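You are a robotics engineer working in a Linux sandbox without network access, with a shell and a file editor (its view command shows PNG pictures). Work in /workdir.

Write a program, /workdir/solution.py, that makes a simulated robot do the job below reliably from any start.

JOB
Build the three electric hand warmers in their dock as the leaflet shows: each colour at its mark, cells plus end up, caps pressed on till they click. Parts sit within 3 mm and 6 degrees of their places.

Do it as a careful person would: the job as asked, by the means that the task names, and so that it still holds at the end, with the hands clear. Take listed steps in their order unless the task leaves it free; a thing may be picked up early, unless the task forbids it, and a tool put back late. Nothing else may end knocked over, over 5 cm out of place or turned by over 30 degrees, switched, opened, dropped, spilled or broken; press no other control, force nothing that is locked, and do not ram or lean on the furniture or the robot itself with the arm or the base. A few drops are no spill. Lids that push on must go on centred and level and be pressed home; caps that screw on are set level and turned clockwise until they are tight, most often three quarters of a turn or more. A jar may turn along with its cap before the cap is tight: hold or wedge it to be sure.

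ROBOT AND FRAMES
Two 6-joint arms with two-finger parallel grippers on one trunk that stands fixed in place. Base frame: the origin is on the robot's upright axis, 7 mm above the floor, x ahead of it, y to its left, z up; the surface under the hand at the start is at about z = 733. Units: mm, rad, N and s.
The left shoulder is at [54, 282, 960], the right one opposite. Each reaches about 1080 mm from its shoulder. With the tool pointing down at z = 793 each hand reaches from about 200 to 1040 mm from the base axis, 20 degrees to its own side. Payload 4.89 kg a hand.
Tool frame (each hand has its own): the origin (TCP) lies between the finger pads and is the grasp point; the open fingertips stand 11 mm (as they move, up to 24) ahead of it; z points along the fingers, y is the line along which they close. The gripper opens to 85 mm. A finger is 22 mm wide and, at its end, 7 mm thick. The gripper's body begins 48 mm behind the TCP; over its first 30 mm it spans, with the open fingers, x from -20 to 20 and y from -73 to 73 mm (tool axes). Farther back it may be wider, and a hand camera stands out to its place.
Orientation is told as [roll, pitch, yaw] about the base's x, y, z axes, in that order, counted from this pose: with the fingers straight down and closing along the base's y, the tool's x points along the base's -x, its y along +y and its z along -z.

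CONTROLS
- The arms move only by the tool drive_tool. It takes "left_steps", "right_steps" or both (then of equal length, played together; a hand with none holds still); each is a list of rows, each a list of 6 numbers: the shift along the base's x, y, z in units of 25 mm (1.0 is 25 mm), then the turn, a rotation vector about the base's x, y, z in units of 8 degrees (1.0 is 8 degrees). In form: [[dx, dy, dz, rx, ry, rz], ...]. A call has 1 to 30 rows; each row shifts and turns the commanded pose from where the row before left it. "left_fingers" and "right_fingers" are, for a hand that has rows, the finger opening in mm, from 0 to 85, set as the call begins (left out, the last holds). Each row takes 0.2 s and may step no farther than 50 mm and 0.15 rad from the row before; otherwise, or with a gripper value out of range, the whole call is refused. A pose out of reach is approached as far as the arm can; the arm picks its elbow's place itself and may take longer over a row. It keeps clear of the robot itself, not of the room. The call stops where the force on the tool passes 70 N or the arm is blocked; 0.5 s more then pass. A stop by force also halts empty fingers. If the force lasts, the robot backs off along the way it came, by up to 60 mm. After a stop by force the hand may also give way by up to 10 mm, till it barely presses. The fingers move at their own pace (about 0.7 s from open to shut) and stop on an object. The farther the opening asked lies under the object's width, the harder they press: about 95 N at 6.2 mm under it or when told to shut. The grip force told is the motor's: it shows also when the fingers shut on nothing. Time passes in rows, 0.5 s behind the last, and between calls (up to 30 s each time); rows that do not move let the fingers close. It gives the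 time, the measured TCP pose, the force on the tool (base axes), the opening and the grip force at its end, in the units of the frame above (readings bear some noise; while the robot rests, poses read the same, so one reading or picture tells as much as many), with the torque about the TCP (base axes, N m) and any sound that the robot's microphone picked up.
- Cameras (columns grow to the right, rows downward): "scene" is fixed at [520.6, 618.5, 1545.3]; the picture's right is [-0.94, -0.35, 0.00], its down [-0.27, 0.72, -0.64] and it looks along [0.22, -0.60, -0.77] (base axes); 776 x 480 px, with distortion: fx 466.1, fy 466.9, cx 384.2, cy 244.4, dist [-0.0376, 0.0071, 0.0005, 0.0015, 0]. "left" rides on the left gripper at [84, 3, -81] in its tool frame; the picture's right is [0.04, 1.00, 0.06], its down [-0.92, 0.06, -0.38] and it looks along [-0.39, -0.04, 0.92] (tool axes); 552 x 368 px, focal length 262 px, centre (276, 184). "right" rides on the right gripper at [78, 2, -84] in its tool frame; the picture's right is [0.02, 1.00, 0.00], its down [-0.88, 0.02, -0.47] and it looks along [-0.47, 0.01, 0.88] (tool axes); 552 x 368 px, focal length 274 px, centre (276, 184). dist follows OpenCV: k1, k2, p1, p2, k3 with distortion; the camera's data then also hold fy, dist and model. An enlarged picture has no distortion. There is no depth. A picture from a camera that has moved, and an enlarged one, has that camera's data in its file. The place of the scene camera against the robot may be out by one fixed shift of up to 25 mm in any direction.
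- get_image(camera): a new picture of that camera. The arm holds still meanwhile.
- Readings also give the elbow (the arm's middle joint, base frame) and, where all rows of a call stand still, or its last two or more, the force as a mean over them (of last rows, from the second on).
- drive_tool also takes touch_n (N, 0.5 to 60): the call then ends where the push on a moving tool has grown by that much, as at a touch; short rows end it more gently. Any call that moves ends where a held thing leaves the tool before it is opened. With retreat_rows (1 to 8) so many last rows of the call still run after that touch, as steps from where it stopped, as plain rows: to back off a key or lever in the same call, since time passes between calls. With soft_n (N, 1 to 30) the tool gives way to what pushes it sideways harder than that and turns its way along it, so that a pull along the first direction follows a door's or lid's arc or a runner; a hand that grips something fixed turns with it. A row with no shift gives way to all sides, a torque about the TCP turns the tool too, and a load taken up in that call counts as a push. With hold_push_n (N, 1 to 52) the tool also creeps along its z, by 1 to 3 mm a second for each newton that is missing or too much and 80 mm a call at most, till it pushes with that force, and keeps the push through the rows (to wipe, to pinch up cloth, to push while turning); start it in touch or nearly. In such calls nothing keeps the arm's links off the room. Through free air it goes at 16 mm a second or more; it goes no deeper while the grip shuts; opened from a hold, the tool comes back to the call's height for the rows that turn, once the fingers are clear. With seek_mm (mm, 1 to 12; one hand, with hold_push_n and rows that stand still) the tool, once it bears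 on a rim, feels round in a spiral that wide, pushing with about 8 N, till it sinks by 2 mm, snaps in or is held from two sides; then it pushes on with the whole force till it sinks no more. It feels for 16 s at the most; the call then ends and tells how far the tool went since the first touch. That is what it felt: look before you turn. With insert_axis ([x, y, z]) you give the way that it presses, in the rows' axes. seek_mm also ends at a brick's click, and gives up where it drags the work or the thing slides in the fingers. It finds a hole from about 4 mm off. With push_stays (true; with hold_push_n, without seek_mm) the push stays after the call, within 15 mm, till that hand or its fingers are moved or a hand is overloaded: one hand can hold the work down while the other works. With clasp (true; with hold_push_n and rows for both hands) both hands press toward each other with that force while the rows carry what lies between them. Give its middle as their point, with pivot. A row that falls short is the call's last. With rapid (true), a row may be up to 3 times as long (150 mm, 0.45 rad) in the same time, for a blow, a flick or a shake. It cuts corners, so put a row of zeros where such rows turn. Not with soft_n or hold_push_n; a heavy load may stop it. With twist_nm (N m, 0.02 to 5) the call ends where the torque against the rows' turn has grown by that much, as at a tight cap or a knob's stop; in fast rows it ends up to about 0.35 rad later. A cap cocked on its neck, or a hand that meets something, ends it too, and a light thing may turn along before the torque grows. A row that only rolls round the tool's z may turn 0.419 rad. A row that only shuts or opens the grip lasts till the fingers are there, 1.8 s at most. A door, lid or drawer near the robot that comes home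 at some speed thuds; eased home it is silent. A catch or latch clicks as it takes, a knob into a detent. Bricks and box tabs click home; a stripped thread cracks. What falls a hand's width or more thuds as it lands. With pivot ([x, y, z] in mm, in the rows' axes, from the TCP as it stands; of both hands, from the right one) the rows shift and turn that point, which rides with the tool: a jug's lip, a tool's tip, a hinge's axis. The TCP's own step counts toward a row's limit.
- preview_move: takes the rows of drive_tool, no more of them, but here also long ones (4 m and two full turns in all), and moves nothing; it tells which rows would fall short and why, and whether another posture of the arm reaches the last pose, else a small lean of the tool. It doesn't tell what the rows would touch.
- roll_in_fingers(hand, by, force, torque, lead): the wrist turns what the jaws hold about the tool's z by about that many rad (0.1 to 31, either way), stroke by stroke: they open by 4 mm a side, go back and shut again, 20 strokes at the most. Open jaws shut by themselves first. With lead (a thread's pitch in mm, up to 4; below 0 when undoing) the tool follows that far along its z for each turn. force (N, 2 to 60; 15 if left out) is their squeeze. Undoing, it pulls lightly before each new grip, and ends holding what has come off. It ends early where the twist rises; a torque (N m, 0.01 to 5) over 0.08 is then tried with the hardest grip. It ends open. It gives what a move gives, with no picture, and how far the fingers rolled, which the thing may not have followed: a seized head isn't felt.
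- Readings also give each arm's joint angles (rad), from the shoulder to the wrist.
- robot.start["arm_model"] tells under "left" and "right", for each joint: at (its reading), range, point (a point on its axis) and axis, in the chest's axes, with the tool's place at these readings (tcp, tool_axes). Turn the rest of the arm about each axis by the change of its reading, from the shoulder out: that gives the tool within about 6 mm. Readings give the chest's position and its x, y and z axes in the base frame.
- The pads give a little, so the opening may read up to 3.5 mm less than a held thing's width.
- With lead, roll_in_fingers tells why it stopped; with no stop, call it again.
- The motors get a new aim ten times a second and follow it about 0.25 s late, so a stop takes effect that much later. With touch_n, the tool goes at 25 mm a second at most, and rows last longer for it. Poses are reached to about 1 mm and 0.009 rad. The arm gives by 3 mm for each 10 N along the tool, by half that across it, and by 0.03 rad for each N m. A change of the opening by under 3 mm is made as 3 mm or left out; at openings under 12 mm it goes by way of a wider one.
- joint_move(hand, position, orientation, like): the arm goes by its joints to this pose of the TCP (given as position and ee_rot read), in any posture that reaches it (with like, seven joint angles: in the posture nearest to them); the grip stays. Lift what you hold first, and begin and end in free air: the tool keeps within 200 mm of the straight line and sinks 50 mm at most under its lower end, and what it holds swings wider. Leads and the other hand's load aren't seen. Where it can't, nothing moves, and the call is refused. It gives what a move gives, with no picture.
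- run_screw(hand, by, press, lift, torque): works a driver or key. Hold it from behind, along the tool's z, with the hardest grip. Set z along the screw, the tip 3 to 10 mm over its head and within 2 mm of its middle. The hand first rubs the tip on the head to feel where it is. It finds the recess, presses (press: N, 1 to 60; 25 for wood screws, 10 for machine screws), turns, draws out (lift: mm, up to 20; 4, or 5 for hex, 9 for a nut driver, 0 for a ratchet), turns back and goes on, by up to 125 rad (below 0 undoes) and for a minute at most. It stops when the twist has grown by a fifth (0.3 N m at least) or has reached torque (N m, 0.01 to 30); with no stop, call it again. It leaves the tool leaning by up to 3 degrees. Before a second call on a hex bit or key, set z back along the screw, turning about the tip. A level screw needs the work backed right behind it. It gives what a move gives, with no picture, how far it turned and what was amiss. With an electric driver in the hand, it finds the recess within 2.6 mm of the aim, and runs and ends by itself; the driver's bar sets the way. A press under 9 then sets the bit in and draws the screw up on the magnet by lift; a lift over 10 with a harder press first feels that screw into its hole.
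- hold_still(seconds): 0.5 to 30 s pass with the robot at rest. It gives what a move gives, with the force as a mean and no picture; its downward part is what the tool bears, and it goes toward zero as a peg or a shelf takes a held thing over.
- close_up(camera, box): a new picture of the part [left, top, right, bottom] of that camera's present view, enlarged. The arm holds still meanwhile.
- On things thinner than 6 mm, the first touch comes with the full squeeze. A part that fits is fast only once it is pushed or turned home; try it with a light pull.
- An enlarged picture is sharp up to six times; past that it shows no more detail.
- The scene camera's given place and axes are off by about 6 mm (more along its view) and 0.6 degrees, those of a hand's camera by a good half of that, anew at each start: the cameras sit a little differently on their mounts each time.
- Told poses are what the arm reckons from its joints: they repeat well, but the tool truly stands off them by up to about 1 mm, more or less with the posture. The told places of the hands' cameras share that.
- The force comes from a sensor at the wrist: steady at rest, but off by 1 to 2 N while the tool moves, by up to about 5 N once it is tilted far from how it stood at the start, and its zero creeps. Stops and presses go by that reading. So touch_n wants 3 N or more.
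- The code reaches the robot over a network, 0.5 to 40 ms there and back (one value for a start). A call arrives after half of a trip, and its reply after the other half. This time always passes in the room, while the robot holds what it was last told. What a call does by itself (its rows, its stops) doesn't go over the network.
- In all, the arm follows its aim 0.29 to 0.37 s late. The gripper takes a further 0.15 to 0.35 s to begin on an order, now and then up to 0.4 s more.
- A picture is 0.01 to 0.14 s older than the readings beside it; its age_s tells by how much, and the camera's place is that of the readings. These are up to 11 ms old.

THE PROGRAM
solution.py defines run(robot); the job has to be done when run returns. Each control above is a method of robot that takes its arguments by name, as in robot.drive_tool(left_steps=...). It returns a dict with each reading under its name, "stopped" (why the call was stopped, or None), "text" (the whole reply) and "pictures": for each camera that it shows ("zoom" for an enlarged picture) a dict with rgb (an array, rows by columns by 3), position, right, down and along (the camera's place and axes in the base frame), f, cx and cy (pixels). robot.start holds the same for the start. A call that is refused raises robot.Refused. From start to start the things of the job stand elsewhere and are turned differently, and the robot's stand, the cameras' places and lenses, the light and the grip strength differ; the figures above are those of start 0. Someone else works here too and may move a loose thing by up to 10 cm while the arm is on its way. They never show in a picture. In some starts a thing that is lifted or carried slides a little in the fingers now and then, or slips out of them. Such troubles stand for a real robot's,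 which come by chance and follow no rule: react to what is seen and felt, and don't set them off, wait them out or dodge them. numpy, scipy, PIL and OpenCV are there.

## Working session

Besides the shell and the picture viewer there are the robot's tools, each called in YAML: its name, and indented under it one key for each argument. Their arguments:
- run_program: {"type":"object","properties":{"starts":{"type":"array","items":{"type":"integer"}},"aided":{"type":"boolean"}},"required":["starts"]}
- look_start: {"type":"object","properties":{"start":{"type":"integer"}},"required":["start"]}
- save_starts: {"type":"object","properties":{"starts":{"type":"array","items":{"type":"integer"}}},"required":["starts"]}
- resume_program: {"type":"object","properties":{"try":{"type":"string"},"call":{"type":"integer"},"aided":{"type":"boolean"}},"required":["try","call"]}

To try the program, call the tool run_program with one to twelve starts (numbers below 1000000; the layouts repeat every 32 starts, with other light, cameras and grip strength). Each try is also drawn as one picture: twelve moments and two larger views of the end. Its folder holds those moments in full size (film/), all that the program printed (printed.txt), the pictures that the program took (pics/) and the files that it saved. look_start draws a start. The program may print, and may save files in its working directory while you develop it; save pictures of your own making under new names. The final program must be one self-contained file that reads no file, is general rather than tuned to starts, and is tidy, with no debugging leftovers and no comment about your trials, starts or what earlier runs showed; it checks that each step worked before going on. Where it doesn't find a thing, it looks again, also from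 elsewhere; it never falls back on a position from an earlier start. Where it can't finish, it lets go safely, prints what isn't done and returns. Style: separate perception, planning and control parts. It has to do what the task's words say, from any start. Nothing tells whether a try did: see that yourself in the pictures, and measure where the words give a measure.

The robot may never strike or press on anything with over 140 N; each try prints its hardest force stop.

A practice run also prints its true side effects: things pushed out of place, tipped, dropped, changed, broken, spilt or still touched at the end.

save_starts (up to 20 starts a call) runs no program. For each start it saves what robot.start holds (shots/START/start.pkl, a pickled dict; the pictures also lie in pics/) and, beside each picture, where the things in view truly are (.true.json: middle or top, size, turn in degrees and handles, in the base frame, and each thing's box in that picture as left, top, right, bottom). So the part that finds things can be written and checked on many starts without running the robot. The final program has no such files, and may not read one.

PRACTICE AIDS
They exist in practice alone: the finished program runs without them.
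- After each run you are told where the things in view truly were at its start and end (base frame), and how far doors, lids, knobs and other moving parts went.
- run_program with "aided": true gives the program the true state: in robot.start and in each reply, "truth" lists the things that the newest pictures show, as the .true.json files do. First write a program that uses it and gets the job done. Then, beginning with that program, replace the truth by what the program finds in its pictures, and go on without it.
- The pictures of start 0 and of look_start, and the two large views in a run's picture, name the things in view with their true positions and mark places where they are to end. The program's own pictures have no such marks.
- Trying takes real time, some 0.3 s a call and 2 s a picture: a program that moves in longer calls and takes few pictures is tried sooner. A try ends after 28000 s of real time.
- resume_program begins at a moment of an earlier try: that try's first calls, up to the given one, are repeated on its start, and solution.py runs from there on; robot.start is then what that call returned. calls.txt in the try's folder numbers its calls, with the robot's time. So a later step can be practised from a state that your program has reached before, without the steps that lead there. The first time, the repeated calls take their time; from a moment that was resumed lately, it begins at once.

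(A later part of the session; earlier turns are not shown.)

```bash
cd /workdir && sed -n 490,1045p solution.py
```

```text
# ======================================================================================
# Perception: the dock, which also serves to calibrate the hand cameras
# ======================================================================================

WORK_LEVEL = 740.0  # about where the table is; its height is then measured on the dock


def blobs(image, least):
    """The middles of the patches of at least so many pixels where the image is over a half."""
    _, _, stats, middles = cv2.connectedComponentsWithStats((image > 0.5).astype(np.uint8))
    return middles[1:][stats[1:, cv2.CC_STAT_AREA] >= least]


def dock_guesses(view):
    """Dock poses that fit three differently coloured marks in a row."""
    level = WORK_LEVEL + DOCK_HEIGHT
    marks = [view.on_level(blobs(view.paint(colour), 25), level) for colour in COLOURS]
    for triple in itertools.product(*marks):
        for k in range(3):
            first, middle, last = np.roll(triple, k, 0)
            if (abs(np.linalg.norm(last - first) / (2 * DOCK_PITCH) - 1) < 0.2
                    and np.linalg.norm((first + last) / 2 - middle) < 6):
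                scale = np.linalg.norm(last - first) / (2 * DOCK_PITCH)
                for flip in (0, 180):
                    pose = shift(*(first + middle + last) / 3) @ turn(z=heading(last - first) + flip)
                    yield pose @ shift(y=-MARK_OFFSET * scale), scale


def find_dock(views):
    """The dock's rough pose and scale, or None."""
    best, most = None, 0.0
    for view in views:
        for pose, scale in dock_guesses(view):
            shape = dock_shape(scale)
            pose, support = fit_pose(shape, pose, [view], [3, 3, 3, 0.3, 0.3, 1])
            evidence = support * view.shows(apply(pose, np.vstack(shape.lines))).mean()
            if support > 0.6 and evidence > most:
                best, most = (shift(*pose[:3, 3]) @ turn(z=heading(pose[:3, 0])), scale), evidence
    return best


def sightings(shape, pose, view, freedom, reaches):
    """Points of the shape and the pixels where this view alone shows them: a list of one or none."""
    pose, support = fit_pose(shape, pose, [view], freedom, reaches=reaches)
    points = find_edges(shape, pose, view, 2).points[::6]
    return [(view, apply(inverse(pose), points), view.project(points))] if support > 0.65 and len(points) > 12 else []


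def calibrate(views, dock, scale):
    """Fits the cameras' mounts, the dock's pose and its scale to how the dock and the fingers appear."""
    cameras = list(dict.fromkeys(view.camera for view in views))
    freedom = np.r_[20, 20, 20, 1e-3, 1e-3, 3, 10, np.tile([4, 4, 4, 0.4, 0.4, 0.4], len(cameras))]
    of_dock, of_fingers = [], []
    for view in views:
        of_dock += sightings(dock_shape(scale), dock, view, [8, 8, 6, 0.4, 0.4, 1], (24, 8, 3, 1.5))
        unmasked = copy.copy(view)
        unmasked.gripper = []
        of_fingers += sightings(pad_shape(view.opening), view.tool, unmasked, [4, 4, 4, 0.4, 0.4, 0.4], (14, 5, 2, 1))

    def misses(view, points, pixels):
        mm = np.linalg.norm(view.eye - points.mean(0)) / view.focal
        return (view.project(points) - pixels).ravel() * mm * 6 / np.sqrt(len(points))

    def misfit(change):
        for camera, vector in zip(cameras, change[7:].reshape(-1, 6)):
            camera.mount = camera.told_mount @ nudge(vector)
        pose, growth = dock @ nudge(change), 1 + change[6] / 100
        return np.concatenate([misses(view, apply(pose, points * growth), pixels) for view, points, pixels in of_dock]
                              + [misses(view, apply(view.tool, points), pixels) for view, points, pixels in of_fingers]
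                              + [change / freedom])

    change = least_squares(misfit, np.zeros(len(freedom)), loss="soft_l1", x_scale=freedom).x
    misfit(change)
    return dock @ nudge(change), scale * (1 + change[6] / 100)


def read_marks(views, dock, scale):
    """For each colour, how far along the dock its mark lies."""
    places = np.array([-DOCK_PITCH, 0, DOCK_PITCH])
    votes = np.zeros((len(COLOURS), len(places)))
    for view, (k, x) in itertools.product(views, enumerate(places)):
        points = apply(dock, spread(ring(30, 4, 0, 1, x, MARK_OFFSET), 4)[0] * scale)
        points = points[view.shows(points)]
        if len(points):
            votes[:, k] += [look_up(view.paint(colour), view.project(points)[None]).sum() for colour in COLOURS]
    return dict(zip(COLOURS, places[linear_sum_assignment(-votes)[1]] * scale))


# ======================================================================================
# Perception: the table seen from above, and what stands in the way on it
# ======================================================================================

class Grid:
    """Square cells over a stretch of the table; rows run along x, columns along y."""

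    def __init__(self, low, high, step):
        self.low, self.step = np.array(low, float), step
        self.shape = tuple(int(n) for n in np.ceil((np.array(high) - self.low) / step))

    def cells(self, points):
        """Row and column of the cell under each point; beyond the border, of the nearest cell."""
        index = np.rint((np.asarray(points)[..., :2] - self.low) / self.step).astype(int)
        return index[..., 0].clip(0, self.shape[0] - 1), index[..., 1].clip(0, self.shape[1] - 1)

    def places(self, rows, columns):
        return self.low + self.step * np.stack([rows, columns], -1)

    def filled(self, image, points, value):
        """The image, with the value drawn over the convex outline of the points."""
        sixteenths = np.rint((points[:, 1::-1] - self.low[::-1]) / self.step * 16).astype(np.int32)
        return cv2.fillConvexPoly(image, cv2.convexHull(sixteenths), float(value), shift=4)

    def lay(self, view, image, z):
        """An image of the view, as it falls on the level z."""
        lens = np.array([[view.focal, 0, view.centre[0]], [0, view.focal, view.centre[1]], [0, 0, 1]])
        level = np.c_[[0, self.step, 0], [self.step, 0, 0], np.r_[self.low, z] - view.eye]
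        return cv2.warpPerspective(image, lens @ view.pose[:3, :3].T @ level, self.shape[::-1],
                                   flags=cv2.INTER_LINEAR | cv2.WARP_INVERSE_MAP)


WORKSPACE = ((350, -900), (1250, 750))
TRAY_FLOOR = 6.0
TRAY_RIM = 11.2
RIM_WIDTH = 4.2
SOCKET_HEIGHT = 22.0
LEAFLET_WIDTH, LEAFLET_DEPTH, LEAFLET_SLOPE = 405.0, 170.0, 61.0


def disc(radius):
    return cv2.getStructuringElement(cv2.MORPH_ELLIPSE, (2 * round(radius) + 1,) * 2)


def best_rectangle(places, worth):
    """The corners of the rectangle that takes in most of the places' worth."""
    options = []
    for angle in np.arange(0, 90, 0.5):
        axes = turn(z=angle)[:2, :2]
        ends, gain = [], 0
        for along in (places @ axes).T:
            order = along.argsort()
            sums = worth[order].cumsum()
            ends.append(along[order[[sums.argmin(), sums.argmax()]]])
            gain += np.ptp(sums)
        options.append((gain, np.c_[ends[0][[0, 1, 1, 0]], ends[1][[0, 0, 1, 1]]] @ axes.T))
    return max(options, key=lambda option: option[0])[1]


def find_trays(views, z):
    """The four corners of each wooden tray."""
    grid = Grid(*WORKSPACE, 3)
    wood, pale = (sum(grid.lay(view, view.paint(paint) * view.clear_of(), z) for view in views)
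                  for paint in ("wood", "pale"))
    worth = wood / (wood + pale + 0.4) - 0.5
    wooden = cv2.morphologyEx((worth > 0).astype(np.uint8), cv2.MORPH_OPEN, disc(2))
    trays = []
    for contour in cv2.findContours(wooden, cv2.RETR_EXTERNAL, cv2.CHAIN_APPROX_SIMPLE)[0]:
        size = np.multiply(cv2.minAreaRect(contour)[1], grid.step)
        if 120 < size.min() and size.max() < 420:
            near = cv2.dilate(cv2.fillConvexPoly(0 * wooden, cv2.convexHull(contour), 1), disc(4)) > 0
            trays.append(best_rectangle(grid.places(*np.nonzero(near)), worth[near]))
    return trays


def fit_rims(views, tray, table):
    """The tray's corners, once each side is moved onto the edges of its rim."""
    fitted = tray.copy()
    for ends in ([k - 1, k] for k in range(4)):
        first, last = corners = np.c_[tray[ends], [table, table]]
        top = ring(np.linalg.norm(last - first) - 30, RIM_WIDTH, 0, TRAY_RIM, y=RIM_WIDTH / 2)
        pose = shift(*(first + last) / 2) @ turn(z=heading(last - first))
        seen, support = fit_pose(Shape([solid(top, top * [1, 1, 0])], [top]), pose, best_views(views, pose[:3, 3]),
                                 [0, 4, 0, 0, 0, 1], frame=pose, reaches=(12, 4, 2))
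        fitted[ends] += (support > 0.35) * (apply(seen @ inverse(pose), corners) - corners)[:, :2]
    return fitted


def find_sockets(views, tray, table, scale):
    """The top outlines of the six sockets for cells, if this tray has them."""
    places = [(x * scale, y * scale) for x in (10, 80) for y in (-72.5, 2.5, 77.5)]
    outer, inner = ([ring(size * scale, size * scale, 2.5, SOCKET_HEIGHT, *place) for place in places]
                    for size in (27.5, 21.5))
    shape = Shape([solid(top, top * [1, 1, 0.3]) for top in outer], outer + inner)
    middle = np.r_[tray.mean(0), table]
    views = best_views(views, middle)
    fits = [fit_pose(shape, shift(*middle) @ turn(z=heading(tray[1] - tray[0]) + quarter), views, [3, 3, 0.5, 0, 0, 1])
            for quarter in (0, 90, 180, 270)]
    pose, support = max(fits, key=lambda fit: fit[1])
    return [apply(pose, top) for top in outer] if support > 0.22 else []


def clutter(view, known, table):
    """Two images: where the view shows something other than bare table, and where it can tell.

    It cannot tell behind the gripper and in front of known things, given by their corners.
    """
    telling = cv2.erode(view.clear_of(known), disc(4))
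    tones = cv2.GaussianBlur(view.tones, (0, 0), 0.8)
    detail = np.linalg.norm(tones - cv2.GaussianBlur(tones, (0, 0), 2.0), axis=2)
    busy = (detail > 2.0 + 2 * np.percentile(detail, 35)) | (view.paint("pale") < 0.02)
    busy = cv2.morphologyEx(busy * telling, cv2.MORPH_OPEN, np.ones((2, 2)))
    busy = cv2.morphologyEx(busy, cv2.MORPH_CLOSE, disc(25 * view.focal / (view.eye[2] - table)))
    return np.dstack([busy * telling, telling]).astype(np.float32)


def table_top(grid, bare, known):
    """The cells that the table covers, short of its very edge: the rectangle of its bare cells and known things."""
    worth = grid.filled(np.full(grid.shape, -0.4, np.float32), grid.places(*np.nonzero(bare)), 0.05) + 0.55 * bare
    for corners in known:
        grid.filled(worth, corners, 0.6)
    rows, columns = np.indices(grid.shape)[:, ::2, ::2].reshape(2, -1)
    corners = best_rectangle(grid.places(rows, columns), worth[rows, columns])
    return grid.filled(np.zeros(grid.shape, np.uint8), corners + 15 * unit(corners.mean(0) - corners), 1) > 0


def find_obstacles(views, grid, table, known, leaflet):
    """Top outlines of the things that are not among the known ones, the table's bare cells, and all its cells.

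    A cell counts as taken from the table up to the first level through which several views see bare table.
    """
    images = [clutter(view, known + [solid(*leaflet)] if leaflet else known, table) for view in views]

    def votes(z):
        return cv2.split(sum(grid.lay(view, image, table + z) for view, image in zip(views, images)))

    busy, telling = votes(5)
    bare = largest_patch(ndimage.binary_opening(busy < 0.5 * telling - 0.5, disc(2)))
    top = table_top(grid, bare, known)
    standing = ndimage.binary_opening(top & (busy > 0.7 * telling) & (telling > 1.5), np.ones((3, 3)))
    heights = np.zeros(grid.shape, np.float32)
    for z in range(15, 260, 10):
        busy, telling = votes(z)
        standing &= telling - busy < 0.7 + 0.25 * telling
        heights[standing] = z + 10

    obstacles = []
    labels, count = ndimage.label(ndimage.binary_dilation(heights > 0, disc(2)))
    for label in range(1, count + 1):
        cells = np.argwhere((labels == label) & (heights > 0))
        tiles = (cells - cells.min(0)) * grid.step // 160 @ [100, 1]
        for piece in (cells[tiles == tile] for tile in np.unique(tiles)):
            if len(piece) * grid.step ** 2 > 200:
                height = np.percentile(heights[tuple(piece.T)], 90)
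                obstacles.append(np.c_[grid.places(*piece.T), np.full(len(piece), table + height)])
    return obstacles, bare, top


def largest_patch(cells):
    labels = ndimage.label(cells)[0]
    return labels == np.bincount(labels.ravel(), minlength=2)[1:].argmax() + 1


def fine_print(view):
    """The small light and dark marks in the picture, away from the gripper."""
    marks = cv2.GaussianBlur(view.tones, (0, 0), 1.5) - cv2.GaussianBlur(view.tones, (0, 0), 5)
    return marks[..., 0].clip(-12, 12) * cv2.erode(view.clear_of(), disc(8))


def leaflet_foot(views, dock, table):
    """The pose of the leaflet's lower edge, or None.

    The leaflet leans back behind the dock, in the plane where the views agree on its print.
    """
    grid = Grid((10, -400), (170, 400), 4)
    views = best_views(views, np.r_[dock[:2, 3] + [210, 0], table + 50], 10)
    prints = [fine_print(view) for view in views]

    def agreement(foot):
        flatten = inverse(foot @ turn(y=-LEAFLET_SLOPE))
        laid = np.reshape([grid.lay(view.moved(flatten), image, 0) for view, image in zip(views, prints)],
                          (-1, *grid.shape))
        return (laid.sum(0) ** 2 - (laid ** 2).sum(0)).mean(0)

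    feet = [shift(dock[0, 3] + x, dock[1, 3], table) @ turn(z=yaw) for x in range(60, 300, 4) for yaw in range(-30, 31)]
    profiles = np.array([agreement(foot) for foot in feet])
    scores = profiles.mean(1)
    if scores.max() <= 4 * scores.std():
        return None
    printed = ndimage.gaussian_filter1d(ramp(profiles[scores.argmax()], 0, scores.max()), 3)
    middle = ndimage.uniform_filter1d(printed, round(0.9 * LEAFLET_WIDTH / grid.step), mode="constant").argmax()
    return feet[scores.argmax()] @ shift(y=grid.places(0, middle)[1])


def find_leaflet(views, dock, table):
    """The top outlines of steps that cover the leaflet, which is placed by its border and its ruled lines."""
    foot = leaflet_foot(views, dock, table)
    if foot is None:
        return []
    views, fits = best_views(views, apply(foot, [30, 0, 50]), 10), []
    for width in LEAFLET_WIDTH * np.linspace(0.94, 1.06, 7):
        slope = turn(y=-LEAFLET_SLOPE) @ shift(0.35 * width)
        sheet, back, *rules = (apply(slope, ring(0.7 * width, share * width, 0, z))
                               for share, z in ((1, 0), (1, -1), (0.485, 0), (0.002, 0)))
        fits.append((width, *fit_pose(Shape([solid(sheet, back)], rules), foot, views, [2, 20, 0, 0, 0, 0.5],
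                                      frame=foot, reaches=(50, 15, 5))))
    width, foot, _ = max(fits, key=lambda fit: fit[2])
    rise = np.tan(np.radians(LEAFLET_SLOPE))
    return [apply(foot, ring(LEAFLET_DEPTH - x, width + 20, 0, rise * (x + 6), (LEAFLET_DEPTH + x) / 2))
            for x in range(-3, 155, 3)]


# ======================================================================================
# Perception: the loose parts
# ======================================================================================

# The ways in which a part can rest, each with the range of turns that look different.
RESTS = {"upright": (np.eye(4), 180), "broad side": (turn(x=90), 360), "narrow side": (turn(y=90), 360),
         "upside down": (turn(x=180), 180)}
LOOSE_FREEDOM = (3, 3, 1, 3, 3, 7)
ASKEW_FREEDOM = (3, 3, 3, 10, 10, 10)
ALL_PATCHES, MAIN_PATCH, END_PATCHES = slice(None), slice(1), slice(1, None)


@dataclass(eq=False)
class Part:
    """A part in some pose; `merit` tells from 0 to 1 how well pictures bear that out."""
    kind: str
    shape: Shape
    pose: np.ndarray
    colour: str = ""
    merit: float = 0.0

    def __str__(self):
        return f"{self.colour} {self.kind}".strip()

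    @property
    def solids(self):
        return [apply(self.pose, points) for points in self.shape.solids]

    @property
    def corners(self):
        return apply(self.pose, self.shape.corners)

    @property
    def tipped(self):
        """By how many quarter turns the part is off upright."""
        return round(angle_between(self.pose[:3, 2], UP) / 90)

    @property
    def middle(self):
        return apply(self.pose, self.shape.middle)

    @property
    def top(self):
        return apply(self.pose, self.shape.high * UP)

    @property
    def box(self):
        return self.pose, self.shape.low, self.shape.high

    def turns_end_to(self, end, view):
        return end == AROUND or angle_between(end * self.pose[:3, 2], view.eye - self.middle) < 62

    def end_for_end(self):
        return replace(self, pose=self.pose @ shift(*self.shape.middle) @ turn(x=180) @ shift(*-self.shape.middle))

    def overlaps(self, other):
        if np.linalg.norm(self.middle - other.middle) > 80:
            return False
        lattice = np.array(list(itertools.product((-0.3, 0, 0.3), repeat=3)))
        for one, two in ((self, other), (other, self)):
            inner = apply(inverse(two.pose) @ one.pose, one.shape.middle + lattice * one.shape.size)
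            if (np.abs(inner - two.shape.middle) < 0.42 * two.shape.size).all(1).any():
                return True
        return False


def rests_of(kind):
    return [rest for rest in RESTS if (kind, rest) != ("cell", "narrow side")]


def resting(shape, rest):
    """The pose in which the shape rests that way on the level z = 0, its middle over the origin."""
    pose = RESTS[rest][0] @ shift(*-shape.middle)
    return shift(z=-apply(pose, shape.corners)[:, 2].min()) @ pose


def patch_pixels(part, points, view, blockers):
    """Where the view shows those of the part's surface points that it can see."""
    points = apply(part.pose, points[~part.shape.hides(points, apply(inverse(part.pose), view.eye))])
    return view.project(points[view.shows(points, blockers)])[None]


def likeness(part, views, blockers, patches=ALL_PATCHES):
    """From 0 to 1: whether those of the part's patches that can be seen have the right paint.

    The ends of a lying part may be in deep shade, so they only tip the balance.
    """
    firm, faint = [], []
    for paint, end, points in part.shape.patches[patches]:
        facing = [view for view in views if part.turns_end_to(end, view)]
        places = [(view, patch_pixels(part, points, view, blockers)) for view in facing]
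        samples = [(value / 255, view.detail_at(part.middle) ** 2)
                   for view, pixels in places if pixels.size for value in look_up(view.paints[paint], pixels)[0]]
        if len(samples) >= 3:
            values, weights = zip(*samples)
            (faint if end != AROUND and part.tipped == 1 else firm).append(np.average(values, weights=weights))
    if not firm:
        return 0.0
    return float(ramp(min(firm), 0.04, 0.25) * ramp(np.mean(firm), 0.2, 0.45) * (0.6 + 0.4 * np.mean(faint or 1)))


def wrong_way_up(part, views, blockers):
    """Whether the part is a standing cell that plainly shows its minus end where its plus end should be."""
    right, wrong = (likeness(guess, views, blockers, END_PATCHES) for guess in (part, part.end_for_end()))
    return part.kind == "cell" and wrong > right + 0.5


def hue_of(part, views, blockers):
    points = next(points for paint, _, points in part.shape.patches if paint == "tint")
    total = np.zeros(3)
    for view in views:
        pixels = patch_pixels(part, points, view, blockers)
        if pixels.size:
            total += look_up(view.paint("tint"), pixels)[0] @ (look_up(view.rgb, pixels)[0] * view.camera.gains)
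    return float(cv2.cvtColor(total.astype(np.float32)[None, None], cv2.COLOR_RGB2HSV)[0, 0, 0])


def refit(part, views, freedom=LOOSE_FREEDOM, blockers=(), **options):
    """The part moved to where the views show its edges, with their support as its merit."""
    pose, support = fit_pose(part.shape, part.pose, views, freedom, blockers, **options)
    return replace(part, pose=pose, merit=support)


def refit_held(part, pinch, views, blockers):
    """The same for a part between the fingers, where it may have slid down, or swung about the pinch's y axis."""
    def fitted(slide, freedom):
        guess = replace(part, pose=shift(z=-slide) @ part.pose)
        return refit(guess, views, freedom, blockers, frame=pinch, reaches=(16, 8, 4, 2, 1))

    sliding, swinging = [0.7, 0.7, 6, 0.3, 0.6, 0.3], [4, 0.7, 6, 0.3, 10, 0.3]
    handicaps = {fitted(0, sliding): 0.0, fitted(15, sliding): 0.04,
                 fitted(0, swinging): 0.08, fitted(15, swinging): 0.12}
    return max(handicaps, key=lambda fit: fit.merit - handicaps[fit])


def judged(part, views, blockers=(), coarse=False):
    """The fitted part, with a merit that also takes in its paint; coarse views may blur all but the main paint."""
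    main = 0.75 * likeness(part, views, blockers, MAIN_PATCH) if coarse else 0.0
    return replace(part, merit=part.merit * max(main, likeness(part, views, blockers)))


def telling_views(part, views, count):
    """The best few views of the part, and the best ones of each of its ends."""
    chosen = []
    for end in (AROUND, TOP, BOTTOM):
        facing = [view for view in views if part.turns_end_to(end, view)]
        chosen += best_views(facing, part.middle, count if end == AROUND else 2)
    return list(dict.fromkeys(chosen))


class PaintSpace:
    """For each small cube over the table, the share of views that show the parts' paints there.

    Where a view shows one of the known parts, it has no say, unless a dark one is covered by something coloured.
    """
    PAINTS = ("tint", "green", "dark")

    def __init__(self, views, grid, table, known):
        self.origin, self.step = np.r_[grid.low, table], grid.step
        self.levels = table + np.arange(0, 150, grid.step)
        total = np.zeros((len(self.levels), *grid.shape, 4), np.float32)
        for view in views:
            holes = disc(6 * view.focal / (view.eye[2] - table))
            layers = [cv2.morphologyEx(view.paint(paint), cv2.MORPH_CLOSE, holes) for paint in self.PAINTS]
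            covering = (layers[0] > 0.5) & view.clear_of([part.solids[0] for part in known if part.kind != "bridge"])
            telling = view.clear_of([part.corners for part in known]) | covering
            image = np.dstack([*layers, np.ones_like(layers[0])]) * telling[..., None]
            for level, z in zip(total, self.levels):
                level += grid.lay(view, image, z)
        *sums, self.votes = total.transpose(3, 1, 2, 0).copy()
        self.shares = dict(zip(self.PAINTS, sums / np.maximum(self.votes, 2)))

    def scores(self, shape, poses, cubes):
        """For each pose about each cube: how far the shape has its paint inside it and not around it."""
        size = self.shares["tint"].shape
        columns = cubes[:, :1] * size[1] + cubes[:, 1:2]

        def paint_at(pose, growth):
            samples = []
            for paint, end, points in shape.patches:
                if end == AROUND:
                    points = apply(pose, points + growth * 2 * (points - shape.middle) / shape.size)[::2]
                    x, y, z = np.rint(points / self.step).astype(int).T
                    z = (z + cubes[:, 2:]).clip(0, size[2] - 1)
                    samples.append(self.shares[paint].take((columns + x * size[1] + y) * size[2] + z, mode="clip"))
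            return np.hstack(samples).mean(1)

        return np.array([paint_at(pose, -2.5) - 0.7 * paint_at(pose, 7) for pose in poses])

    def resting_poses(self, shape, rests, floor, area):
        """Likely poses of a shape that rests flat on the floor, somewhere in the area."""
        cubes = np.c_[np.argwhere(area), np.rint((floor[area] - self.origin[2]) / self.step).astype(int)]
        nearby = ndimage.uniform_filter(self.shares[shape.patches[0][0]], (5, 5, 1))
        cubes = cubes[nearby[tuple((cubes + [0, 0, 2]).T)] > 0.3]
        for rest in rests * (len(cubes) > 0):
            poses = [turn(z=yaw) @ resting(shape, rest) for yaw in range(0, RESTS[rest][1], 12)]
            scores = self.scores(shape, poses, cubes)
            best = np.zeros(area.shape, np.float32)
            best[cubes[:, 0], cubes[:, 1]] = scores.max(0)
            peaks = (best == cv2.dilate(best, disc(12 / self.step))) & (best > 0.3)
            for k in np.nonzero(peaks[cubes[:, 0], cubes[:, 1]])[0]:
                yield shift(*self.origin + self.step * cubes[k]) @ poses[scores[:, k].argmax()]

    def any_poses(self, shape, floor, area, count):
        """Likely poses of a shape in any attitude, at so many lumps of its paint near enough to the floor."""
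        shares, blur = self.shares[shape.patches[0][0]], shape.size.prod() ** (1 / 3) / self.step
        lumps = ndimage.gaussian_filter(shares, blur / 5) - ndimage.gaussian_filter(shares, blur / 1.5)
        lumps *= area[..., None] * self.votes / (self.votes + 3)
        borne = self.levels < cv2.dilate(floor, disc(4))[..., None] + shape.size.max() / 2 + 10
        peaks = np.argwhere((lumps == ndimage.maximum_filter(lumps, 13)) & (lumps > 0.1) & borne)
        turns = Rotation.random(600, 0).as_rotvec(degrees=True)
        attitudes = [turn(*vector) @ shift(*-shape.middle) for vector in turns]
        for peak in peaks[np.argsort(-lumps[tuple(peaks.T)])[:count]]:
            cubes = peak + list(itertools.product(range(-3, 4), repeat=3))
            cubes = cubes[cubes[:, 2] >= 0]
            scores, chosen = self.scores(shape, attitudes, cubes), []
            for k in np.argsort(-scores.max(1)):
                alike = (np.abs((attitudes[k] * other)[:3, :3].sum(0)).min() > 0.93 for other in chosen)
                if len(chosen) < 10 and not any(alike):
                    chosen.append(attitudes[k])
                    yield shift(*self.origin + self.step * cubes[scores[k].argmax()]) @ attitudes[k]


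def try_candidates(candidates, views, blockers, freedom=LOOSE_FREEDOM, coarse=False):
    """The candidates that have some merit once each is fitted in its best few views."""
    fitted = []
    for candidate in candidates:
        swallowed = any(other.merit > 0.55 and other.shape.size.prod() > 2.5 * candidate.shape.size.prod()
                        and other.overlaps(candidate) for other in fitted)
        if not swallowed:
            around = [other.box for other in blockers if not other.overlaps(candidate)]
            telling = telling_views(candidate, views, 6 if coarse else 3)
            fitted.append(judged(refit(candidate, telling, freedom, around), telling, around, coarse))
    return [part for part in fitted if part.merit > 0.3]


def winners(parts, least):
    """The best of the parts, no two in the same place; in doubt a part counts as upright."""
    def rank(part):
        return part.merit * (0.88 if part.tipped else 1.0)

    chosen = []
    for part in sorted(parts, key=rank, reverse=True):
        if rank(part) > least and not any(part.overlaps(other) for other in chosen):
            chosen.append(part)
    return chosen


def name_colours(parts, colours, views, blockers):
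    """Gives each of some parts of one kind another of the colours, by its hue."""
    hues = [hue_of(part, best_views(views, part.middle, 4), [other.box for other in blockers if other is not part])
            for part in parts]
    misfit = wrapped(np.array(hues)[:, None] - [np.mean(HUES[colour]) for colour in colours]) ** 2
    for row, column in zip(*linear_sum_assignment(misfit)):
        parts[row].colour = colours[column]
```

```bash
cd /workdir && sed -n 1045,1560p solution.py
```

```text
# ======================================================================================
# Perception: all that is known about the workplace
# ======================================================================================

# The leaflet's steps in their order: how high above the pocket's floor each kind sits, and where along it.
STEPS = {"core": (0.0, (0,)), "shell": (14.2, (0,)), "cell": (14.2, (-BAY_OFFSET, BAY_OFFSET)),
         "bridge": (70.8, (0,)), "cap": (58.2, (0,))}
# How far above its seat each kind meets what it goes into or over.
ENTRY = {"core": 10.0, "shell": 49.5, "cell": 49.5, "bridge": 8.6, "cap": 27.1}
MATES = {"core": "dock", "shell": "core", "cell": "core", "bridge": "cell", "cap": "bridge"}
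TINTED = ("core", "shell", "cap")


@dataclass(eq=False)
class Seat:
    """The place of one part in the warmer of some colour, in the dock's frame.

    It is `filled` once a part is in it, and `done` once that part is known to be home.
    `offset` tells how far from its ideal place that part was last seen, and `doubted`
    whether it has since seemed to be out of place.
    """
    kind: str
    warmer: str
    local: np.ndarray
    offset: np.ndarray = None
    filled: bool = False
    clicked: bool = False
    done: bool = False
    doubted: bool = False

    def __str__(self):
        return f"{self.kind} of the {self.warmer} warmer"

    def takes(self, part):
        return part.kind == self.kind and part.colour in ("", self.warmer)


class Bench:
    """The table with the dock, the trays, the parts and whatever else stands on it."""

    def __init__(self, views, dock, scale):
        self.dock, self.scale = dock, scale
        self.dock_shape = dock_shape(scale)
        self.shapes = part_shapes(scale)
        self.table = dock[2, 3] - DOCK_HEIGHT * scale
        self.seats = [Seat(kind, colour, shift(mark + x * scale, 0, (z - POCKET_DEPTH) * scale))
                      for kind, (z, places) in STEPS.items()
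                      for colour, mark in read_marks(views, dock, scale).items() for x in places]
        self.grid = Grid(*WORKSPACE, 4)
        self.trays, self.sockets = [], []
        self.locate_trays(views)
        self.leaflet = find_leaflet(views, dock, self.table)
        self.loose = []
        self.awkward = []  # tool poses in which a step has failed
        self.bumps = []  # top outlines of unseen things that an arm has met
        self.map_obstacles(views)

    def locate_trays(self, views):
        trays = find_trays(views, self.table + TRAY_RIM)
        if len(trays) >= len(self.trays):
            self.trays = [fit_rims(views, tray, self.table) for tray in trays]
            self.sockets = [top for tray in self.trays for top in find_sockets(views, tray, self.table, self.scale)]

    def locate_dock(self, views):
        """Follows the dock if it has been shifted."""
        found = find_dock(views)
        guesses = [self.dock] + ([placed(found[0], [*found[0][:2, 3], self.dock[2, 3]])] if found else [])
        fits = [fit_pose(self.dock_shape, guess, best_views(views, guess[:3, 3], 10), [5, 5, 0, 0, 0, 1.5],
                         reaches=(16, 6, 3, 1.5)) for guess in guesses]
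        pose, support = max(fits, key=lambda fit: fit[1])
        corners = self.dock_shape.corners
        if support > 0.45 and np.abs(apply(pose, corners) - apply(self.dock, corners)).max() > 1.2:
            self.dock = pose

    def review(self, views):
        """Finds the dock and the trays anew, and gives up the seats of a warmer that no longer stands."""
        self.locate_dock(views)
        self.locate_trays(views)
        for colour in COLOURS:
            filled = [seat for seat in self.seats if seat.warmer == colour and seat.filled]
            if not any(self.still_holds(seat, views) for seat in filled if seat.kind in TINTED):
                for seat in filled:
                    seat.filled = seat.clicked = seat.done = False

    def still_holds(self, seat, views):
        part = self.part_at(seat)
        return refit(part, best_views(views, part.middle), [1, 1, 1, 1, 1, 1], self.seat_blockers(seat)).merit > 0.42

    def step(self):
        """The kind of part whose turn it is; None when all is built."""
        return next((seat.kind for seat in self.seats if not seat.done), None)

    def open_seats(self, kind):
        return [seat for seat in self.seats if seat.kind == kind and not seat.filled]

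    def part_at(self, seat):
        return Part(seat.kind, self.shapes[seat.kind], self.dock @ seat.local, seat.warmer * (seat.kind in TINTED))

    def entered(self, part, seat):
        """Whether the part is in the seat, or far enough on its way into it to be pressed home."""
        offset = part.middle - self.part_at(seat).middle
        twist = 0 if seat.kind == "cell" else wrapped(2 * (heading(part.pose[:3, 0]) - heading(self.dock[:3, 0]))) / 2
        return (np.linalg.norm(offset[:2]) < 3.5 and -4 < offset[2] < ENTRY[seat.kind] * self.scale - 3
                and angle_between(part.pose[:3, 2], UP) < 8 and abs(twist) < 7)

    def offset_in(self, seat, views, blockers):
        """How far from its ideal place the views show the seat's part; None if they do not show it in there."""
        part, blockers = self.part_at(seat), blockers + self.seat_blockers(seat)
        fits = [refit(replace(part, pose=shift(z=z) @ part.pose), views, [0.7, 0.7, 2, 1, 1, 1], blockers)
                for z in np.arange(0, ENTRY[seat.kind], 7)]
        fits = [fit for fit in fits if fit.merit > 0.55 and judged(fit, views, blockers, coarse=True).merit > 0.3]
        seen = max(fits, key=lambda fit: fit.merit, default=None)
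        there = seen and self.entered(seen, seat) and not wrong_way_up(seen, views, blockers)
        return seen.top - part.top if there else None

    def seated(self):
        return [self.part_at(seat) for seat in self.seats if seat.filled]

    def strays(self):
        """The loose parts that lie on the dock, the uppermost first."""
        over = [part for part in self.loose
                if (np.abs(apply(inverse(self.dock), part.middle)) < self.dock_shape.high + 5)[:2].all()]
        return sorted(over, key=lambda part: -part.middle[2])

    def blockers(self, but=None):
        """Boxes round everything that may hide a loose part."""
        dock = self.dock, self.dock_shape.low, self.dock_shape.high
        return [dock] + [part.box for part in self.loose + self.seated() if part is not but]

    def seat_blockers(self, seat):
        """Boxes round everything that may hide the part in a seat."""
        covering = seat.kind not in ("shell", "cell")
        others = [self.part_at(other) for other in self.seats
                  if other.filled and other is not seat and not (covering and other.warmer == seat.warmer)]
        boxes = [(part.pose, points.min(0), points.max(0))
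                 for part in others + self.loose for points in part.shape.solids]
        return self.blockers()[:1] + boxes + self.obstacle_boxes()

    def obstacle_boxes(self):
        return [(np.eye(4), np.r_[top[:, :2].min(0), self.table], top.max(0)) for top in self.obstacles]

    def supports(self):
        """Top outlines of what parts may rest on, other than the table."""
        return ([np.c_[tray, np.full(4, self.table + TRAY_FLOOR)] for tray in self.trays]
                + [apply(self.dock, self.dock_shape.corners)])

    def rims(self):
        rims = []
        for tray in self.trays:
            inner = tray + 2 * RIM_WIDTH * unit(tray.mean(0) - tray)
            rims += [np.c_[[tray[k - 1], tray[k], inner[k - 1], inner[k]], np.full(4, self.table + TRAY_RIM)]
                     for k in range(4)]
        return rims

    def outlines(self, but=None):
        """Point sets that cover everything on the table, each up to its highest point."""
        parts = [points for part in self.loose + self.seated() if part is not but for points in part.solids]
        return self.supports() + self.rims() + self.sockets + self.leaflet + self.obstacles + self.bumps + parts

    def relief(self, grid, outlines):
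        heights = np.full(grid.shape, self.table, np.float32)
        for points in sorted(outlines, key=lambda points: points[:, 2].max()):
            grid.filled(heights, points, points[:, 2].max())
        return heights

    def fellows(self, seat, kind):
        """The seats of some kind in the same warmer."""
        return [other for other in self.seats if other.warmer == seat.warmer and other.kind == kind]

    def aim_for(self, seat, kind):
        """The seat's pose, shifted toward where its warmer's parts of that kind really sit."""
        offsets = [other.offset for other in self.fellows(seat, kind) if other.done]
        return shift(*0.7 * np.mean(offsets or [UP], 0)[:2]) @ self.dock @ seat.local

    def registered(self, views, blockers):
        """Those of the views that show the dock with what is fast in it, each moved to fit that exactly."""
        fast = [seat for seat in self.seats if seat.done and seat.kind in TINTED]
        pieces = [(self.dock_shape, np.eye(4))] + [(self.shapes[seat.kind], seat.local) for seat in fast]
        shape = Shape([apply(local, points) for piece, local in pieces for points in piece.solids],
                      [apply(local, points) for piece, local in pieces for points in piece.lines])
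        others = self.loose + [self.part_at(seat) for seat in self.seats if seat.filled and seat not in fast]
        blockers = blockers + [part.box for part in others] + self.obstacle_boxes()
        fits = [fit_pose(shape, self.dock, [view], [1, 1, 1, 0.3, 0.3, 0.3], blockers, frame=view.pose,
                         reaches=(4 + np.linalg.norm(view.eye - self.dock[:3, 3]) / 60, 4, 1.5)) for view in views]
        return [view.moved(self.dock @ inverse(pose)) for view, (pose, support) in zip(views, fits) if support > 0.45]

    def open_area(self):
        """Where parts are looked for: on the table, but not in tall things."""
        tall = ndimage.binary_erosion(self.relief(self.grid, self.obstacles) > self.table + 110, disc(5))
        return self.top & ~tall & (self.relief(self.grid, self.leaflet) < self.table + 40)

    def resting_candidates(self, views):
        """Whatever in an overview may be a part that rests flat on something, or is in a seat."""
        seated = self.seated()
        space, floor = PaintSpace(views, self.grid, self.table, seated), self.relief(self.grid, self.supports())
        parts = [Part(kind, shape, pose) for kind, shape in self.shapes.items() if self.open_seats(kind)
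                 for pose in space.resting_poses(shape, rests_of(kind), floor, self.open_area())]
        parts += [part.end_for_end() for part in parts if part.tipped == 1 and part.kind != "core"]
        parts = [part for part in parts if not any(part.overlaps(other) for other in seated)]
        inside = [replace(self.part_at(seat), pose=shift(z=z) @ self.part_at(seat).pose)
                  for seat in self.open_seats(self.step()) for z in np.arange(0, ENTRY[seat.kind], 5)]
        inside += [part.end_for_end() for part in inside if part.kind == "cell"]
        return try_candidates(parts + inside, views, seated, coarse=True)

    def askew_candidates(self, views):
        """Whatever may be a part in any attitude, of the kinds of which too few have been made out."""
        sure = [part for part in self.loose if part.merit > 0.65]
        missing = {kind: len(self.open_seats(kind)) - sum(part.kind == kind for part in sure) for kind in STEPS}
        if not any(missing.values()):
            return []
        space = PaintSpace(views, self.grid, self.table, sure + self.seated())
        floor = self.relief(self.grid, self.known())
        parts = [Part(kind, shape, pose) for kind, shape in self.shapes.items() if missing[kind]
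                 for pose in space.any_poses(shape, floor, self.open_area(), missing[kind] + 5)]
        parts += [part.end_for_end() for part in parts]
        parts = try_candidates(parts, views, sure + self.seated(), ASKEW_FREEDOM, coarse=True)
        return [part for part in parts if not self.sunk(part)]

    def sunk(self, part):
        """Whether the part would reach into the table, a tray or the dock, as only a shadow can."""
        floor = cv2.erode(self.relief(self.grid, self.supports()), disc(1))
        depth = (floor[self.grid.cells(part.corners)] - part.corners[:, 2]).max()
        return depth > 4 + POCKET_DEPTH * (part.kind == "core")

    def shortlist(self, candidates, least, spare=0):
        """The best candidates of each kind, as many as are still needed and some to spare."""
        best = winners(candidates, least)
        return [part for kind in STEPS
                for part in [part for part in best if part.kind == kind][:len(self.open_seats(kind)) + spare]]

    def take_stock(self, candidates, views):
        """Decides which candidates are the loose parts."""
        likely = self.shortlist(candidates, 0.4) + self.seated()
        self.loose = self.shortlist(try_candidates(candidates, views, likely), 0.48)
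        for kind in TINTED:
            parts = [part for part in self.loose if part.kind == kind]
            if parts:
                name_colours(parts, [seat.warmer for seat in self.open_seats(kind)], views, self.loose)
        for seat in self.open_seats(self.step()):
            for part in self.loose:
                if seat.takes(part) and self.entered(part, seat):
                    seat.filled = True
                    self.loose.remove(part)
                    break

    def known(self):
        """The corners of the trays, the dock and the parts."""
        return ([np.vstack([top, top - TRAY_FLOOR * UP, top + (TRAY_RIM - TRAY_FLOOR) * UP]) for top in self.supports()]
                + self.sockets + [part.corners for part in self.loose + self.seated()])

    def map_obstacles(self, views):
        self.obstacles, self.bare, self.top = find_obstacles(views, self.grid, self.table, self.known(), self.leaflet)


# ======================================================================================
# Planning: what the arms reach and what they must keep clear of
# ======================================================================================

SHOULDER = np.array([60.0, 420.0, 960.0])  # where the left arm's first two axes meet
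UPPER_ARM, FOREARM, WRIST_OFFSET, WRIST_LINK, HAND_LENGTH = 425.0, 392.0, 134.0, 100.0, 242.0
ARM_RADIUS = 60.0
MOST_STRETCH = 806.0
MOST_ROLL = 155.0
MOST_LEAN = 52.0
# Room kept under the hand on its way, and under a load, which may slide down to the very fingertips.
HAND_ROOM, LOAD_ROOM = 15.0, 28.0


def parking_pose(side):
    """Out of the other arm's way, with the camera on the middle of the table."""
    return shift(470, 480 * SIDES[side], 1080) @ turn(z=-50 * SIDES[side]) @ turn(y=-40) @ FINGERS_DOWN


class Posture:
    """How an arm stands for each of an array of tool poses."""

    def __init__(self, side, tools):
        self.side, self.tools = side, tools
        shoulder = SHOULDER * [1, SIDES[side], 1]
        across, axis = tools[:, :3, 0], tools[:, :3, 2]
        wrist = tools[:, :3, 3] - HAND_LENGTH * axis
        x, y, _ = (wrist - shoulder).T
        bearing = np.arctan2(y, x) + SIDES[side] * np.arcsin((WRIST_OFFSET / np.hypot(x, y)).clip(0, 1))
        self.ahead = np.c_[np.cos(bearing), np.sin(bearing), 0 * bearing]
        link = unit(np.cross(axis, np.cross(UP, self.ahead)))
        knee = wrist - WRIST_LINK * link
        out, up = ((knee - shoulder) * self.ahead).sum(1), knee[:, 2] - shoulder[2]
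        self.bearing = np.degrees(bearing)
        self.stretch = np.hypot(out, up)
        self.roll = np.degrees(np.arctan2((np.cross(axis, link) * across).sum(1), -(link * across).sum(1)))
        self.lean = np.degrees(np.arccos(-axis[:, 2].clip(-1, 1)))

        cosine = (UPPER_ARM ** 2 + self.stretch ** 2 - FOREARM ** 2) / (2 * UPPER_ARM * self.stretch)
        rise = (np.arctan2(up, out) + np.arccos(cosine.clip(-1, 1)))[:, None]
        elbow = shoulder + UPPER_ARM * (np.cos(rise) * self.ahead + np.sin(rise) * UP)
        cuff = shoulder + out[:, None] * self.ahead + up[:, None] * UP
        forearm = [cuff + share * (elbow - cuff) for share in np.linspace(0, 1, 7)]
        self.spine = np.stack([wrist + 45 * axis, wrist, (wrist + knee) / 2, knee, (knee + cuff) / 2, *forearm], 1)

    def strain(self):
        """A cost for each pose: infinite where the arm cannot go, or would come near the other one."""
        parked = parking_pose(self.side)[:2, 3] * [1, -1]
        apart = np.linalg.norm(np.hstack([self.spine, self.tools[:, None, :3, 3]])[..., :2] - parked, axis=2).min(1)
        possible = (self.stretch < MOST_STRETCH) & (np.abs(self.roll) < MOST_ROLL) & (self.lean < MOST_LEAN)
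        cost = (self.lean / 25) ** 2 + 0.4 * (self.roll / MOST_ROLL) ** 2 + ramp(self.stretch, 780, MOST_STRETCH)
        return np.where(possible & (apart > 220), cost, np.inf)


def within_reach(side, tools):
    """The poses, each drawn toward the shoulder as far as it takes to reach it."""
    tools = np.array(tools)
    for _ in range(6):
        posture = Posture(side, tools)
        tools[:, :3, 3] -= posture.ahead * (posture.stretch - MOST_STRETCH).clip(0)[:, None]
    return tools


def box_surface(low, high, gap):
    axes = [np.linspace(a, b, int(np.ceil((b - a) / gap)) + 1) for a, b in zip(low, high)]
    points = np.stack(np.meshgrid(*axes), -1).reshape(-1, 3)
    return points[((points == low) | (points == high)).any(1)]


@functools.lru_cache
def hand_points(opening):
    """Points all over the hand and its camera in the tool frame, with some room to spare behind the fingers."""
    fittings = [((30, -24, -125), (104, 24, -74)), ((-62, -24, -125), (-30, 24, -78))]
    clouds = []
    for low, high in gripper_boxes(opening) + fittings:
        spare = 0 if high[2] > -40 else 5
        clouds.append(box_surface(np.subtract(low, spare), np.add(high, spare), 14 if spare else 5.5))
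    return np.vstack(clouds)


def carried(tools, points):
    """Points of the tool frame, for each of an array of tool poses."""
    tools = tools.astype(np.float32)
    return points.astype(np.float32) @ tools[:, :3, :3].transpose(0, 2, 1) + tools[:, None, :3, 3]


class Terrain:
    """The bench as a relief: what is above it can also be reached straight from above.

    It is made lower by `give` where a part can only be had by feeling for it.
    """

    # Room kept beside and under the hand, and what it costs to have less.
    MARGINS = ((10, 2.5, 0.5), (4, 2.5, 1.5), (2, 2.0, 4.0), (0, 1.5, np.inf))

    def __init__(self, bench, but=None, give=0.0):
        self.grid = Grid(*WORKSPACE, 2)
        self.awkward = bench.awkward
        self.widened = {0: bench.relief(self.grid, bench.outlines(but)) - give}

    def intrusion(self, points, margin):
        """How deep each set of points dips into the relief when that is widened by the margin."""
        if margin not in self.widened:
            rounds = int(np.ceil(margin / 10))
            brush = disc(margin / rounds / self.grid.step)
            self.widened[margin] = cv2.dilate(self.widened[0], brush, iterations=rounds)
        return (self.widened[margin][self.grid.cells(points)] - points[..., 2]).max(-1)

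    def crowding(self, tools, opening):
        """A cost for each tool pose: the closer the hand comes to things, the higher."""
        points = carried(tools, hand_points(round(opening)))
        cost, close = np.zeros(len(tools)), np.arange(len(tools))
        for beside, under, price in self.MARGINS:
            close = close[self.intrusion(points[close], beside) > -under]
            cost[close] = price
        return cost

    def costs(self, tools, opening, rise=80):
        """For each arm, what it costs to come down to each of the tool poses."""
        costs = {}
        for side in SIDES:
            posture = Posture(side, tools)
            cost = np.maximum(posture.strain(), Posture(side, shift(z=rise) @ tools).strain())
            costs[side] = np.where(self.intrusion(posture.spine, ARM_RADIUS) > -ARM_RADIUS, np.inf, cost)
        wanted = np.isfinite(np.minimum(*costs.values())) & (np.abs(tools[:, 2, 1]) < 0.5)
        crowding = np.full(len(tools), np.inf)
        crowding[wanted] = self.crowding(tools[wanted], opening)
        for pose in self.awkward:
            crowding += 5 * (np.abs((tools - pose) / [0.35, 0.35, 0.35, 20]).max((1, 2)) < 1)
        return {side: cost + crowding for side, cost in costs.items()}

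    def path(self, side, start, goal, opening, load):
        """Tool poses that lead up from the start, over everything on the way, and down to the goal.

        A load is carried no higher than it has to be.
        """
        ends = np.array([np.r_[pose[:3, 3], swing_and_yaw(side, pose)] for pose in (start, goal)])
        change = ends[1] - ends[0]
        count = int(max(np.linalg.norm(change[:3]) / 40, np.linalg.norm(change[3:]) / 7)) + 2
        tools = [shift(*row[:3]) @ turn(*row[3:5]) @ turn(z=row[5]) @ FINGERS_DOWN for row in np.linspace(*ends, count)]
        points = hand_points(round(opening))
        if load:
            points = np.vstack([points, apply(load.pose, box_surface(load.shape.low, load.shape.high, 10))])
            tools = [shift(z=ends[:, 2].min() - tool[2, 3]) @ tool for tool in tools[:-1]] + tools[-1:]
        for _ in range(3):
            tools = within_reach(side, tools)
            lift = np.maximum(self.intrusion(carried(tools, points), 20) + (LOAD_ROOM if load else HAND_ROOM),
                              self.intrusion(Posture(side, tools).spine, ARM_RADIUS + 10) + ARM_RADIUS)
            needed = np.maximum(ndimage.maximum_filter1d(tools[:, 2, 3] + lift, 3), tools[:, 2, 3])
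            tools[:, 2, 3] = np.minimum(np.maximum.accumulate(needed), np.maximum.accumulate(needed[::-1])[::-1])
        above = [shift(z=np.clip(near[2, 3] - pose[2, 3], 0, 60)) @ pose
                 for pose, near in ((start, tools[0]), (goal, tools[-1]))]
        return [above[0], *tools, above[1], goal]


def swing_and_yaw(side, tool):
    """A tool orientation as a swing about x and y after a yaw, counted the way that the wrist can turn."""
    swing = unit(np.cross(-UP, tool[:3, 2])) * angle_between(-UP, tool[:3, 2])
    bearing = Posture(side, tool[None]).bearing[0]
    return swing[0], swing[1], bearing + wrapped(heading(-(turn(*-swing) @ tool)[:3, 0]) - bearing)


# ======================================================================================
# Planning: grasps, moves and places to look from
# ======================================================================================

FINGER_GAP = 6.5  # by so much the open fingers are wider than the part
# The flats that the pads may take, one for each solid of a kind: half the length along x and y, lower and upper end.
FLATS = {"core": [(18, 7.5, 2, 14.2), (19, 8.5, 16, 63.7)], "shell": [(18, 7.5, 0, 44)], "cap": [(18, 7.5, 0, 32)],
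         "cell": [(0, 0, 1.4, 62.3)], "bridge": [(19, 8.5, 0, 9.9)]}
# A cell is let go this far above its seat at most, so that the fingers can hold it lower down.
SLACK = {"cell": 8.0}
# The ways in, as six-vectors from where a part meets its mate.  A shell fits its core closely, so it
# leans to hook one corner over that of the core, is drawn up against it, and only then set straight.
STRAIGHT_IN = ((0, 0, 9, 0, 0, 0), (0, 0, -4, 0, 0, 0))
CORNER_FIRST = ((2.5, 2.5, 10, -7, 4, 0), (2.5, 2.5, 1.5, -7, 4, 0), (-1.2, -1, 0.5, -7, 4, 0),
                (-1.2, -1, -4, -3, 2, 0), (0, 0, -9, 0, 0, 0))


class Grasps:
    """The ways to take one kind of part, as tool poses in its frame.

    The array `tools` is indexed by grip and by the turns about the part's axis that leave it
    the same; `widths` and `costs` are indexed by grip.
    """

    def __init__(self, kind, shape, scale):
        self.spins = np.array([turn(z=angle) for angle in range(0, 360, 15 if kind == "cell" else 180)])
        grips = [grip for points, (*halves, low, high) in zip(shape.solids, np.multiply(FLATS[kind], scale))
                 for axis in range(1 if kind == "cell" else 2)
                 for grip in self.grips(shape, 90 * axis, np.ptp(points[:, 1 - axis]), halves[axis], low, high)]
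        if kind == "cell":
            length = shape.size[2]
            ends = self.spins @ shift(*shape.middle) @ turn(x=90) @ shift(z=6 - fingertip(length))
            grips += [(ends @ shift(x) @ turn(z=roll), length, 4.0 + abs(x) / 10)
                      for x in (0, -5, 5, -9, 9) for roll in (0, 180)]
        self.tools, self.widths, self.costs = (np.array(column) for column in zip(*grips))

    def grips(self, shape, quarter, width, half, low, high):
        """The tool poses, width and cost of each grip on one pair of flats."""
        flat = np.array([(x, 0, z) for x in np.linspace(-half, half, 9) for z in np.arange(low + 0.25, high, 0.5)])
        boxes = [box_surface(points.min(0), points.max(0), 4) for points in shape.solids]
        surface = apply(turn(z=-quarter), np.vstack(boxes))
        for x, z, lead, tilt in self.pinches(half, low, high):
            tool = shift(x, 0, z) @ turn(y=tilt) @ FINGERS_DOWN @ shift(z=lead - fingertip(width))
            off_centre = 0 if x == 0 else 0.5 + 1.5 * (abs(x) > half - 2)
            cost = self.looseness(flat, tool, width) + off_centre + 0.3 * (quarter != 0)
            if np.isfinite(cost) and self.fits(surface, tool, width):
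                yield self.spins @ turn(z=quarter) @ tool, width, cost

    @staticmethod
    def pinches(half, low, high):
        """Points (x, z) of a flat, how far the fingertips reach past them, and the fingers' tilt from its axis."""
        depths = ((1, 0), (3, 1), (4, 3), (6, 5), (9, 0), (9, 7), (13, 2), (13, 11))
        depths = [(down, lead) for down, lead in depths if down < high - low - 2]
        pinches = [(x, high - down, lead, tilt) for x in ((0, -9, 9) if half > 12 else (0,)) for down, lead in depths
                   for tilt in (0, 8, 16, 24, 32, 40, 45, 50)]
        pinches += [(max(half - 1, 5), high - down, lead, tilt) for down, lead in depths[1::2]
                    for tilt in range(-32, 33, 16)]
        pinches += [(0, low + down, lead, tilt) for down, lead in depths for tilt in (135, 155, 180)]
        pinches += [(max(half - 4, 0), z, lead, tilt) for z in np.arange(high - 4, low + 3, -9) for lead in (2, 6)
                    for tilt in (45, 68, 90, 112, 135)]
        pinches += [(0, z, lead, 90) for z in (low - 5, low, high, high + 5) for lead in (2, 6) if half == 0]
        return dict.fromkeys(pinches + [(-x, z, lead, wrapped(-tilt)) for x, z, lead, tilt in pinches])

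    @staticmethod
    def looseness(flat, tool, width):
        """A cost that grows as less of the flat lies under the pad."""
        x, _, z = apply(inverse(tool), flat).T
        touched = flat[(np.abs(x) < PAD_WIDTH / 2) & (z < fingertip(width)) & (z > fingertip(width) - PAD_LENGTH)]
        if not len(touched):
            return np.inf
        depth = 0.5 * len(touched) / min(9, 9 * PAD_WIDTH / (np.ptp(flat[:, 0]) + 1e-6))
        return 15 / depth if depth > 3 else np.inf

    @staticmethod
    def fits(surface, tool, width):
        """Whether the part's surface keeps clear of the palm, and of the pads where it is wider than the flat."""
        x, y, z = apply(inverse(tool), surface).T
        at_palm = (np.abs(x) < 24) & (z < fingertip(width) - 48)
        at_pads = (np.abs(x) < PAD_WIDTH / 2 + 1) & (z < fingertip(width) + 1) & (np.abs(y) > width / 2 + 1)
        return not (at_palm | at_pads).any()

    def costs_at(self, terrain, pose):
        """For each arm, the cost of each grip and turn on a part in this pose."""
        costs = {side: np.zeros(self.tools.shape[:2]) for side in SIDES}
        for width in np.unique(self.widths):
            chosen = self.widths == width
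            for side, cost in terrain.costs((pose @ self.tools[chosen]).reshape(-1, 4, 4), width + FINGER_GAP).items():
                costs[side][chosen] = cost.reshape(-1, len(self.spins))
        return costs

    def best(self, taking, leaving):
        """The cheapest way to serve both ends: its cost, arm, width, and the grasp at each end."""
        totals = {side: taking[side] + (leaving[side].min(1) + self.costs)[:, None] for side in SIDES}
        side = min(SIDES, key=lambda side: totals[side].min())
        grip, spin = np.unravel_index(totals[side].argmin(), totals[side].shape)
        release = self.tools[grip, leaving[side][grip].argmin()]
        return totals[side].min(), side, self.widths[grip], self.tools[grip, spin], release
```

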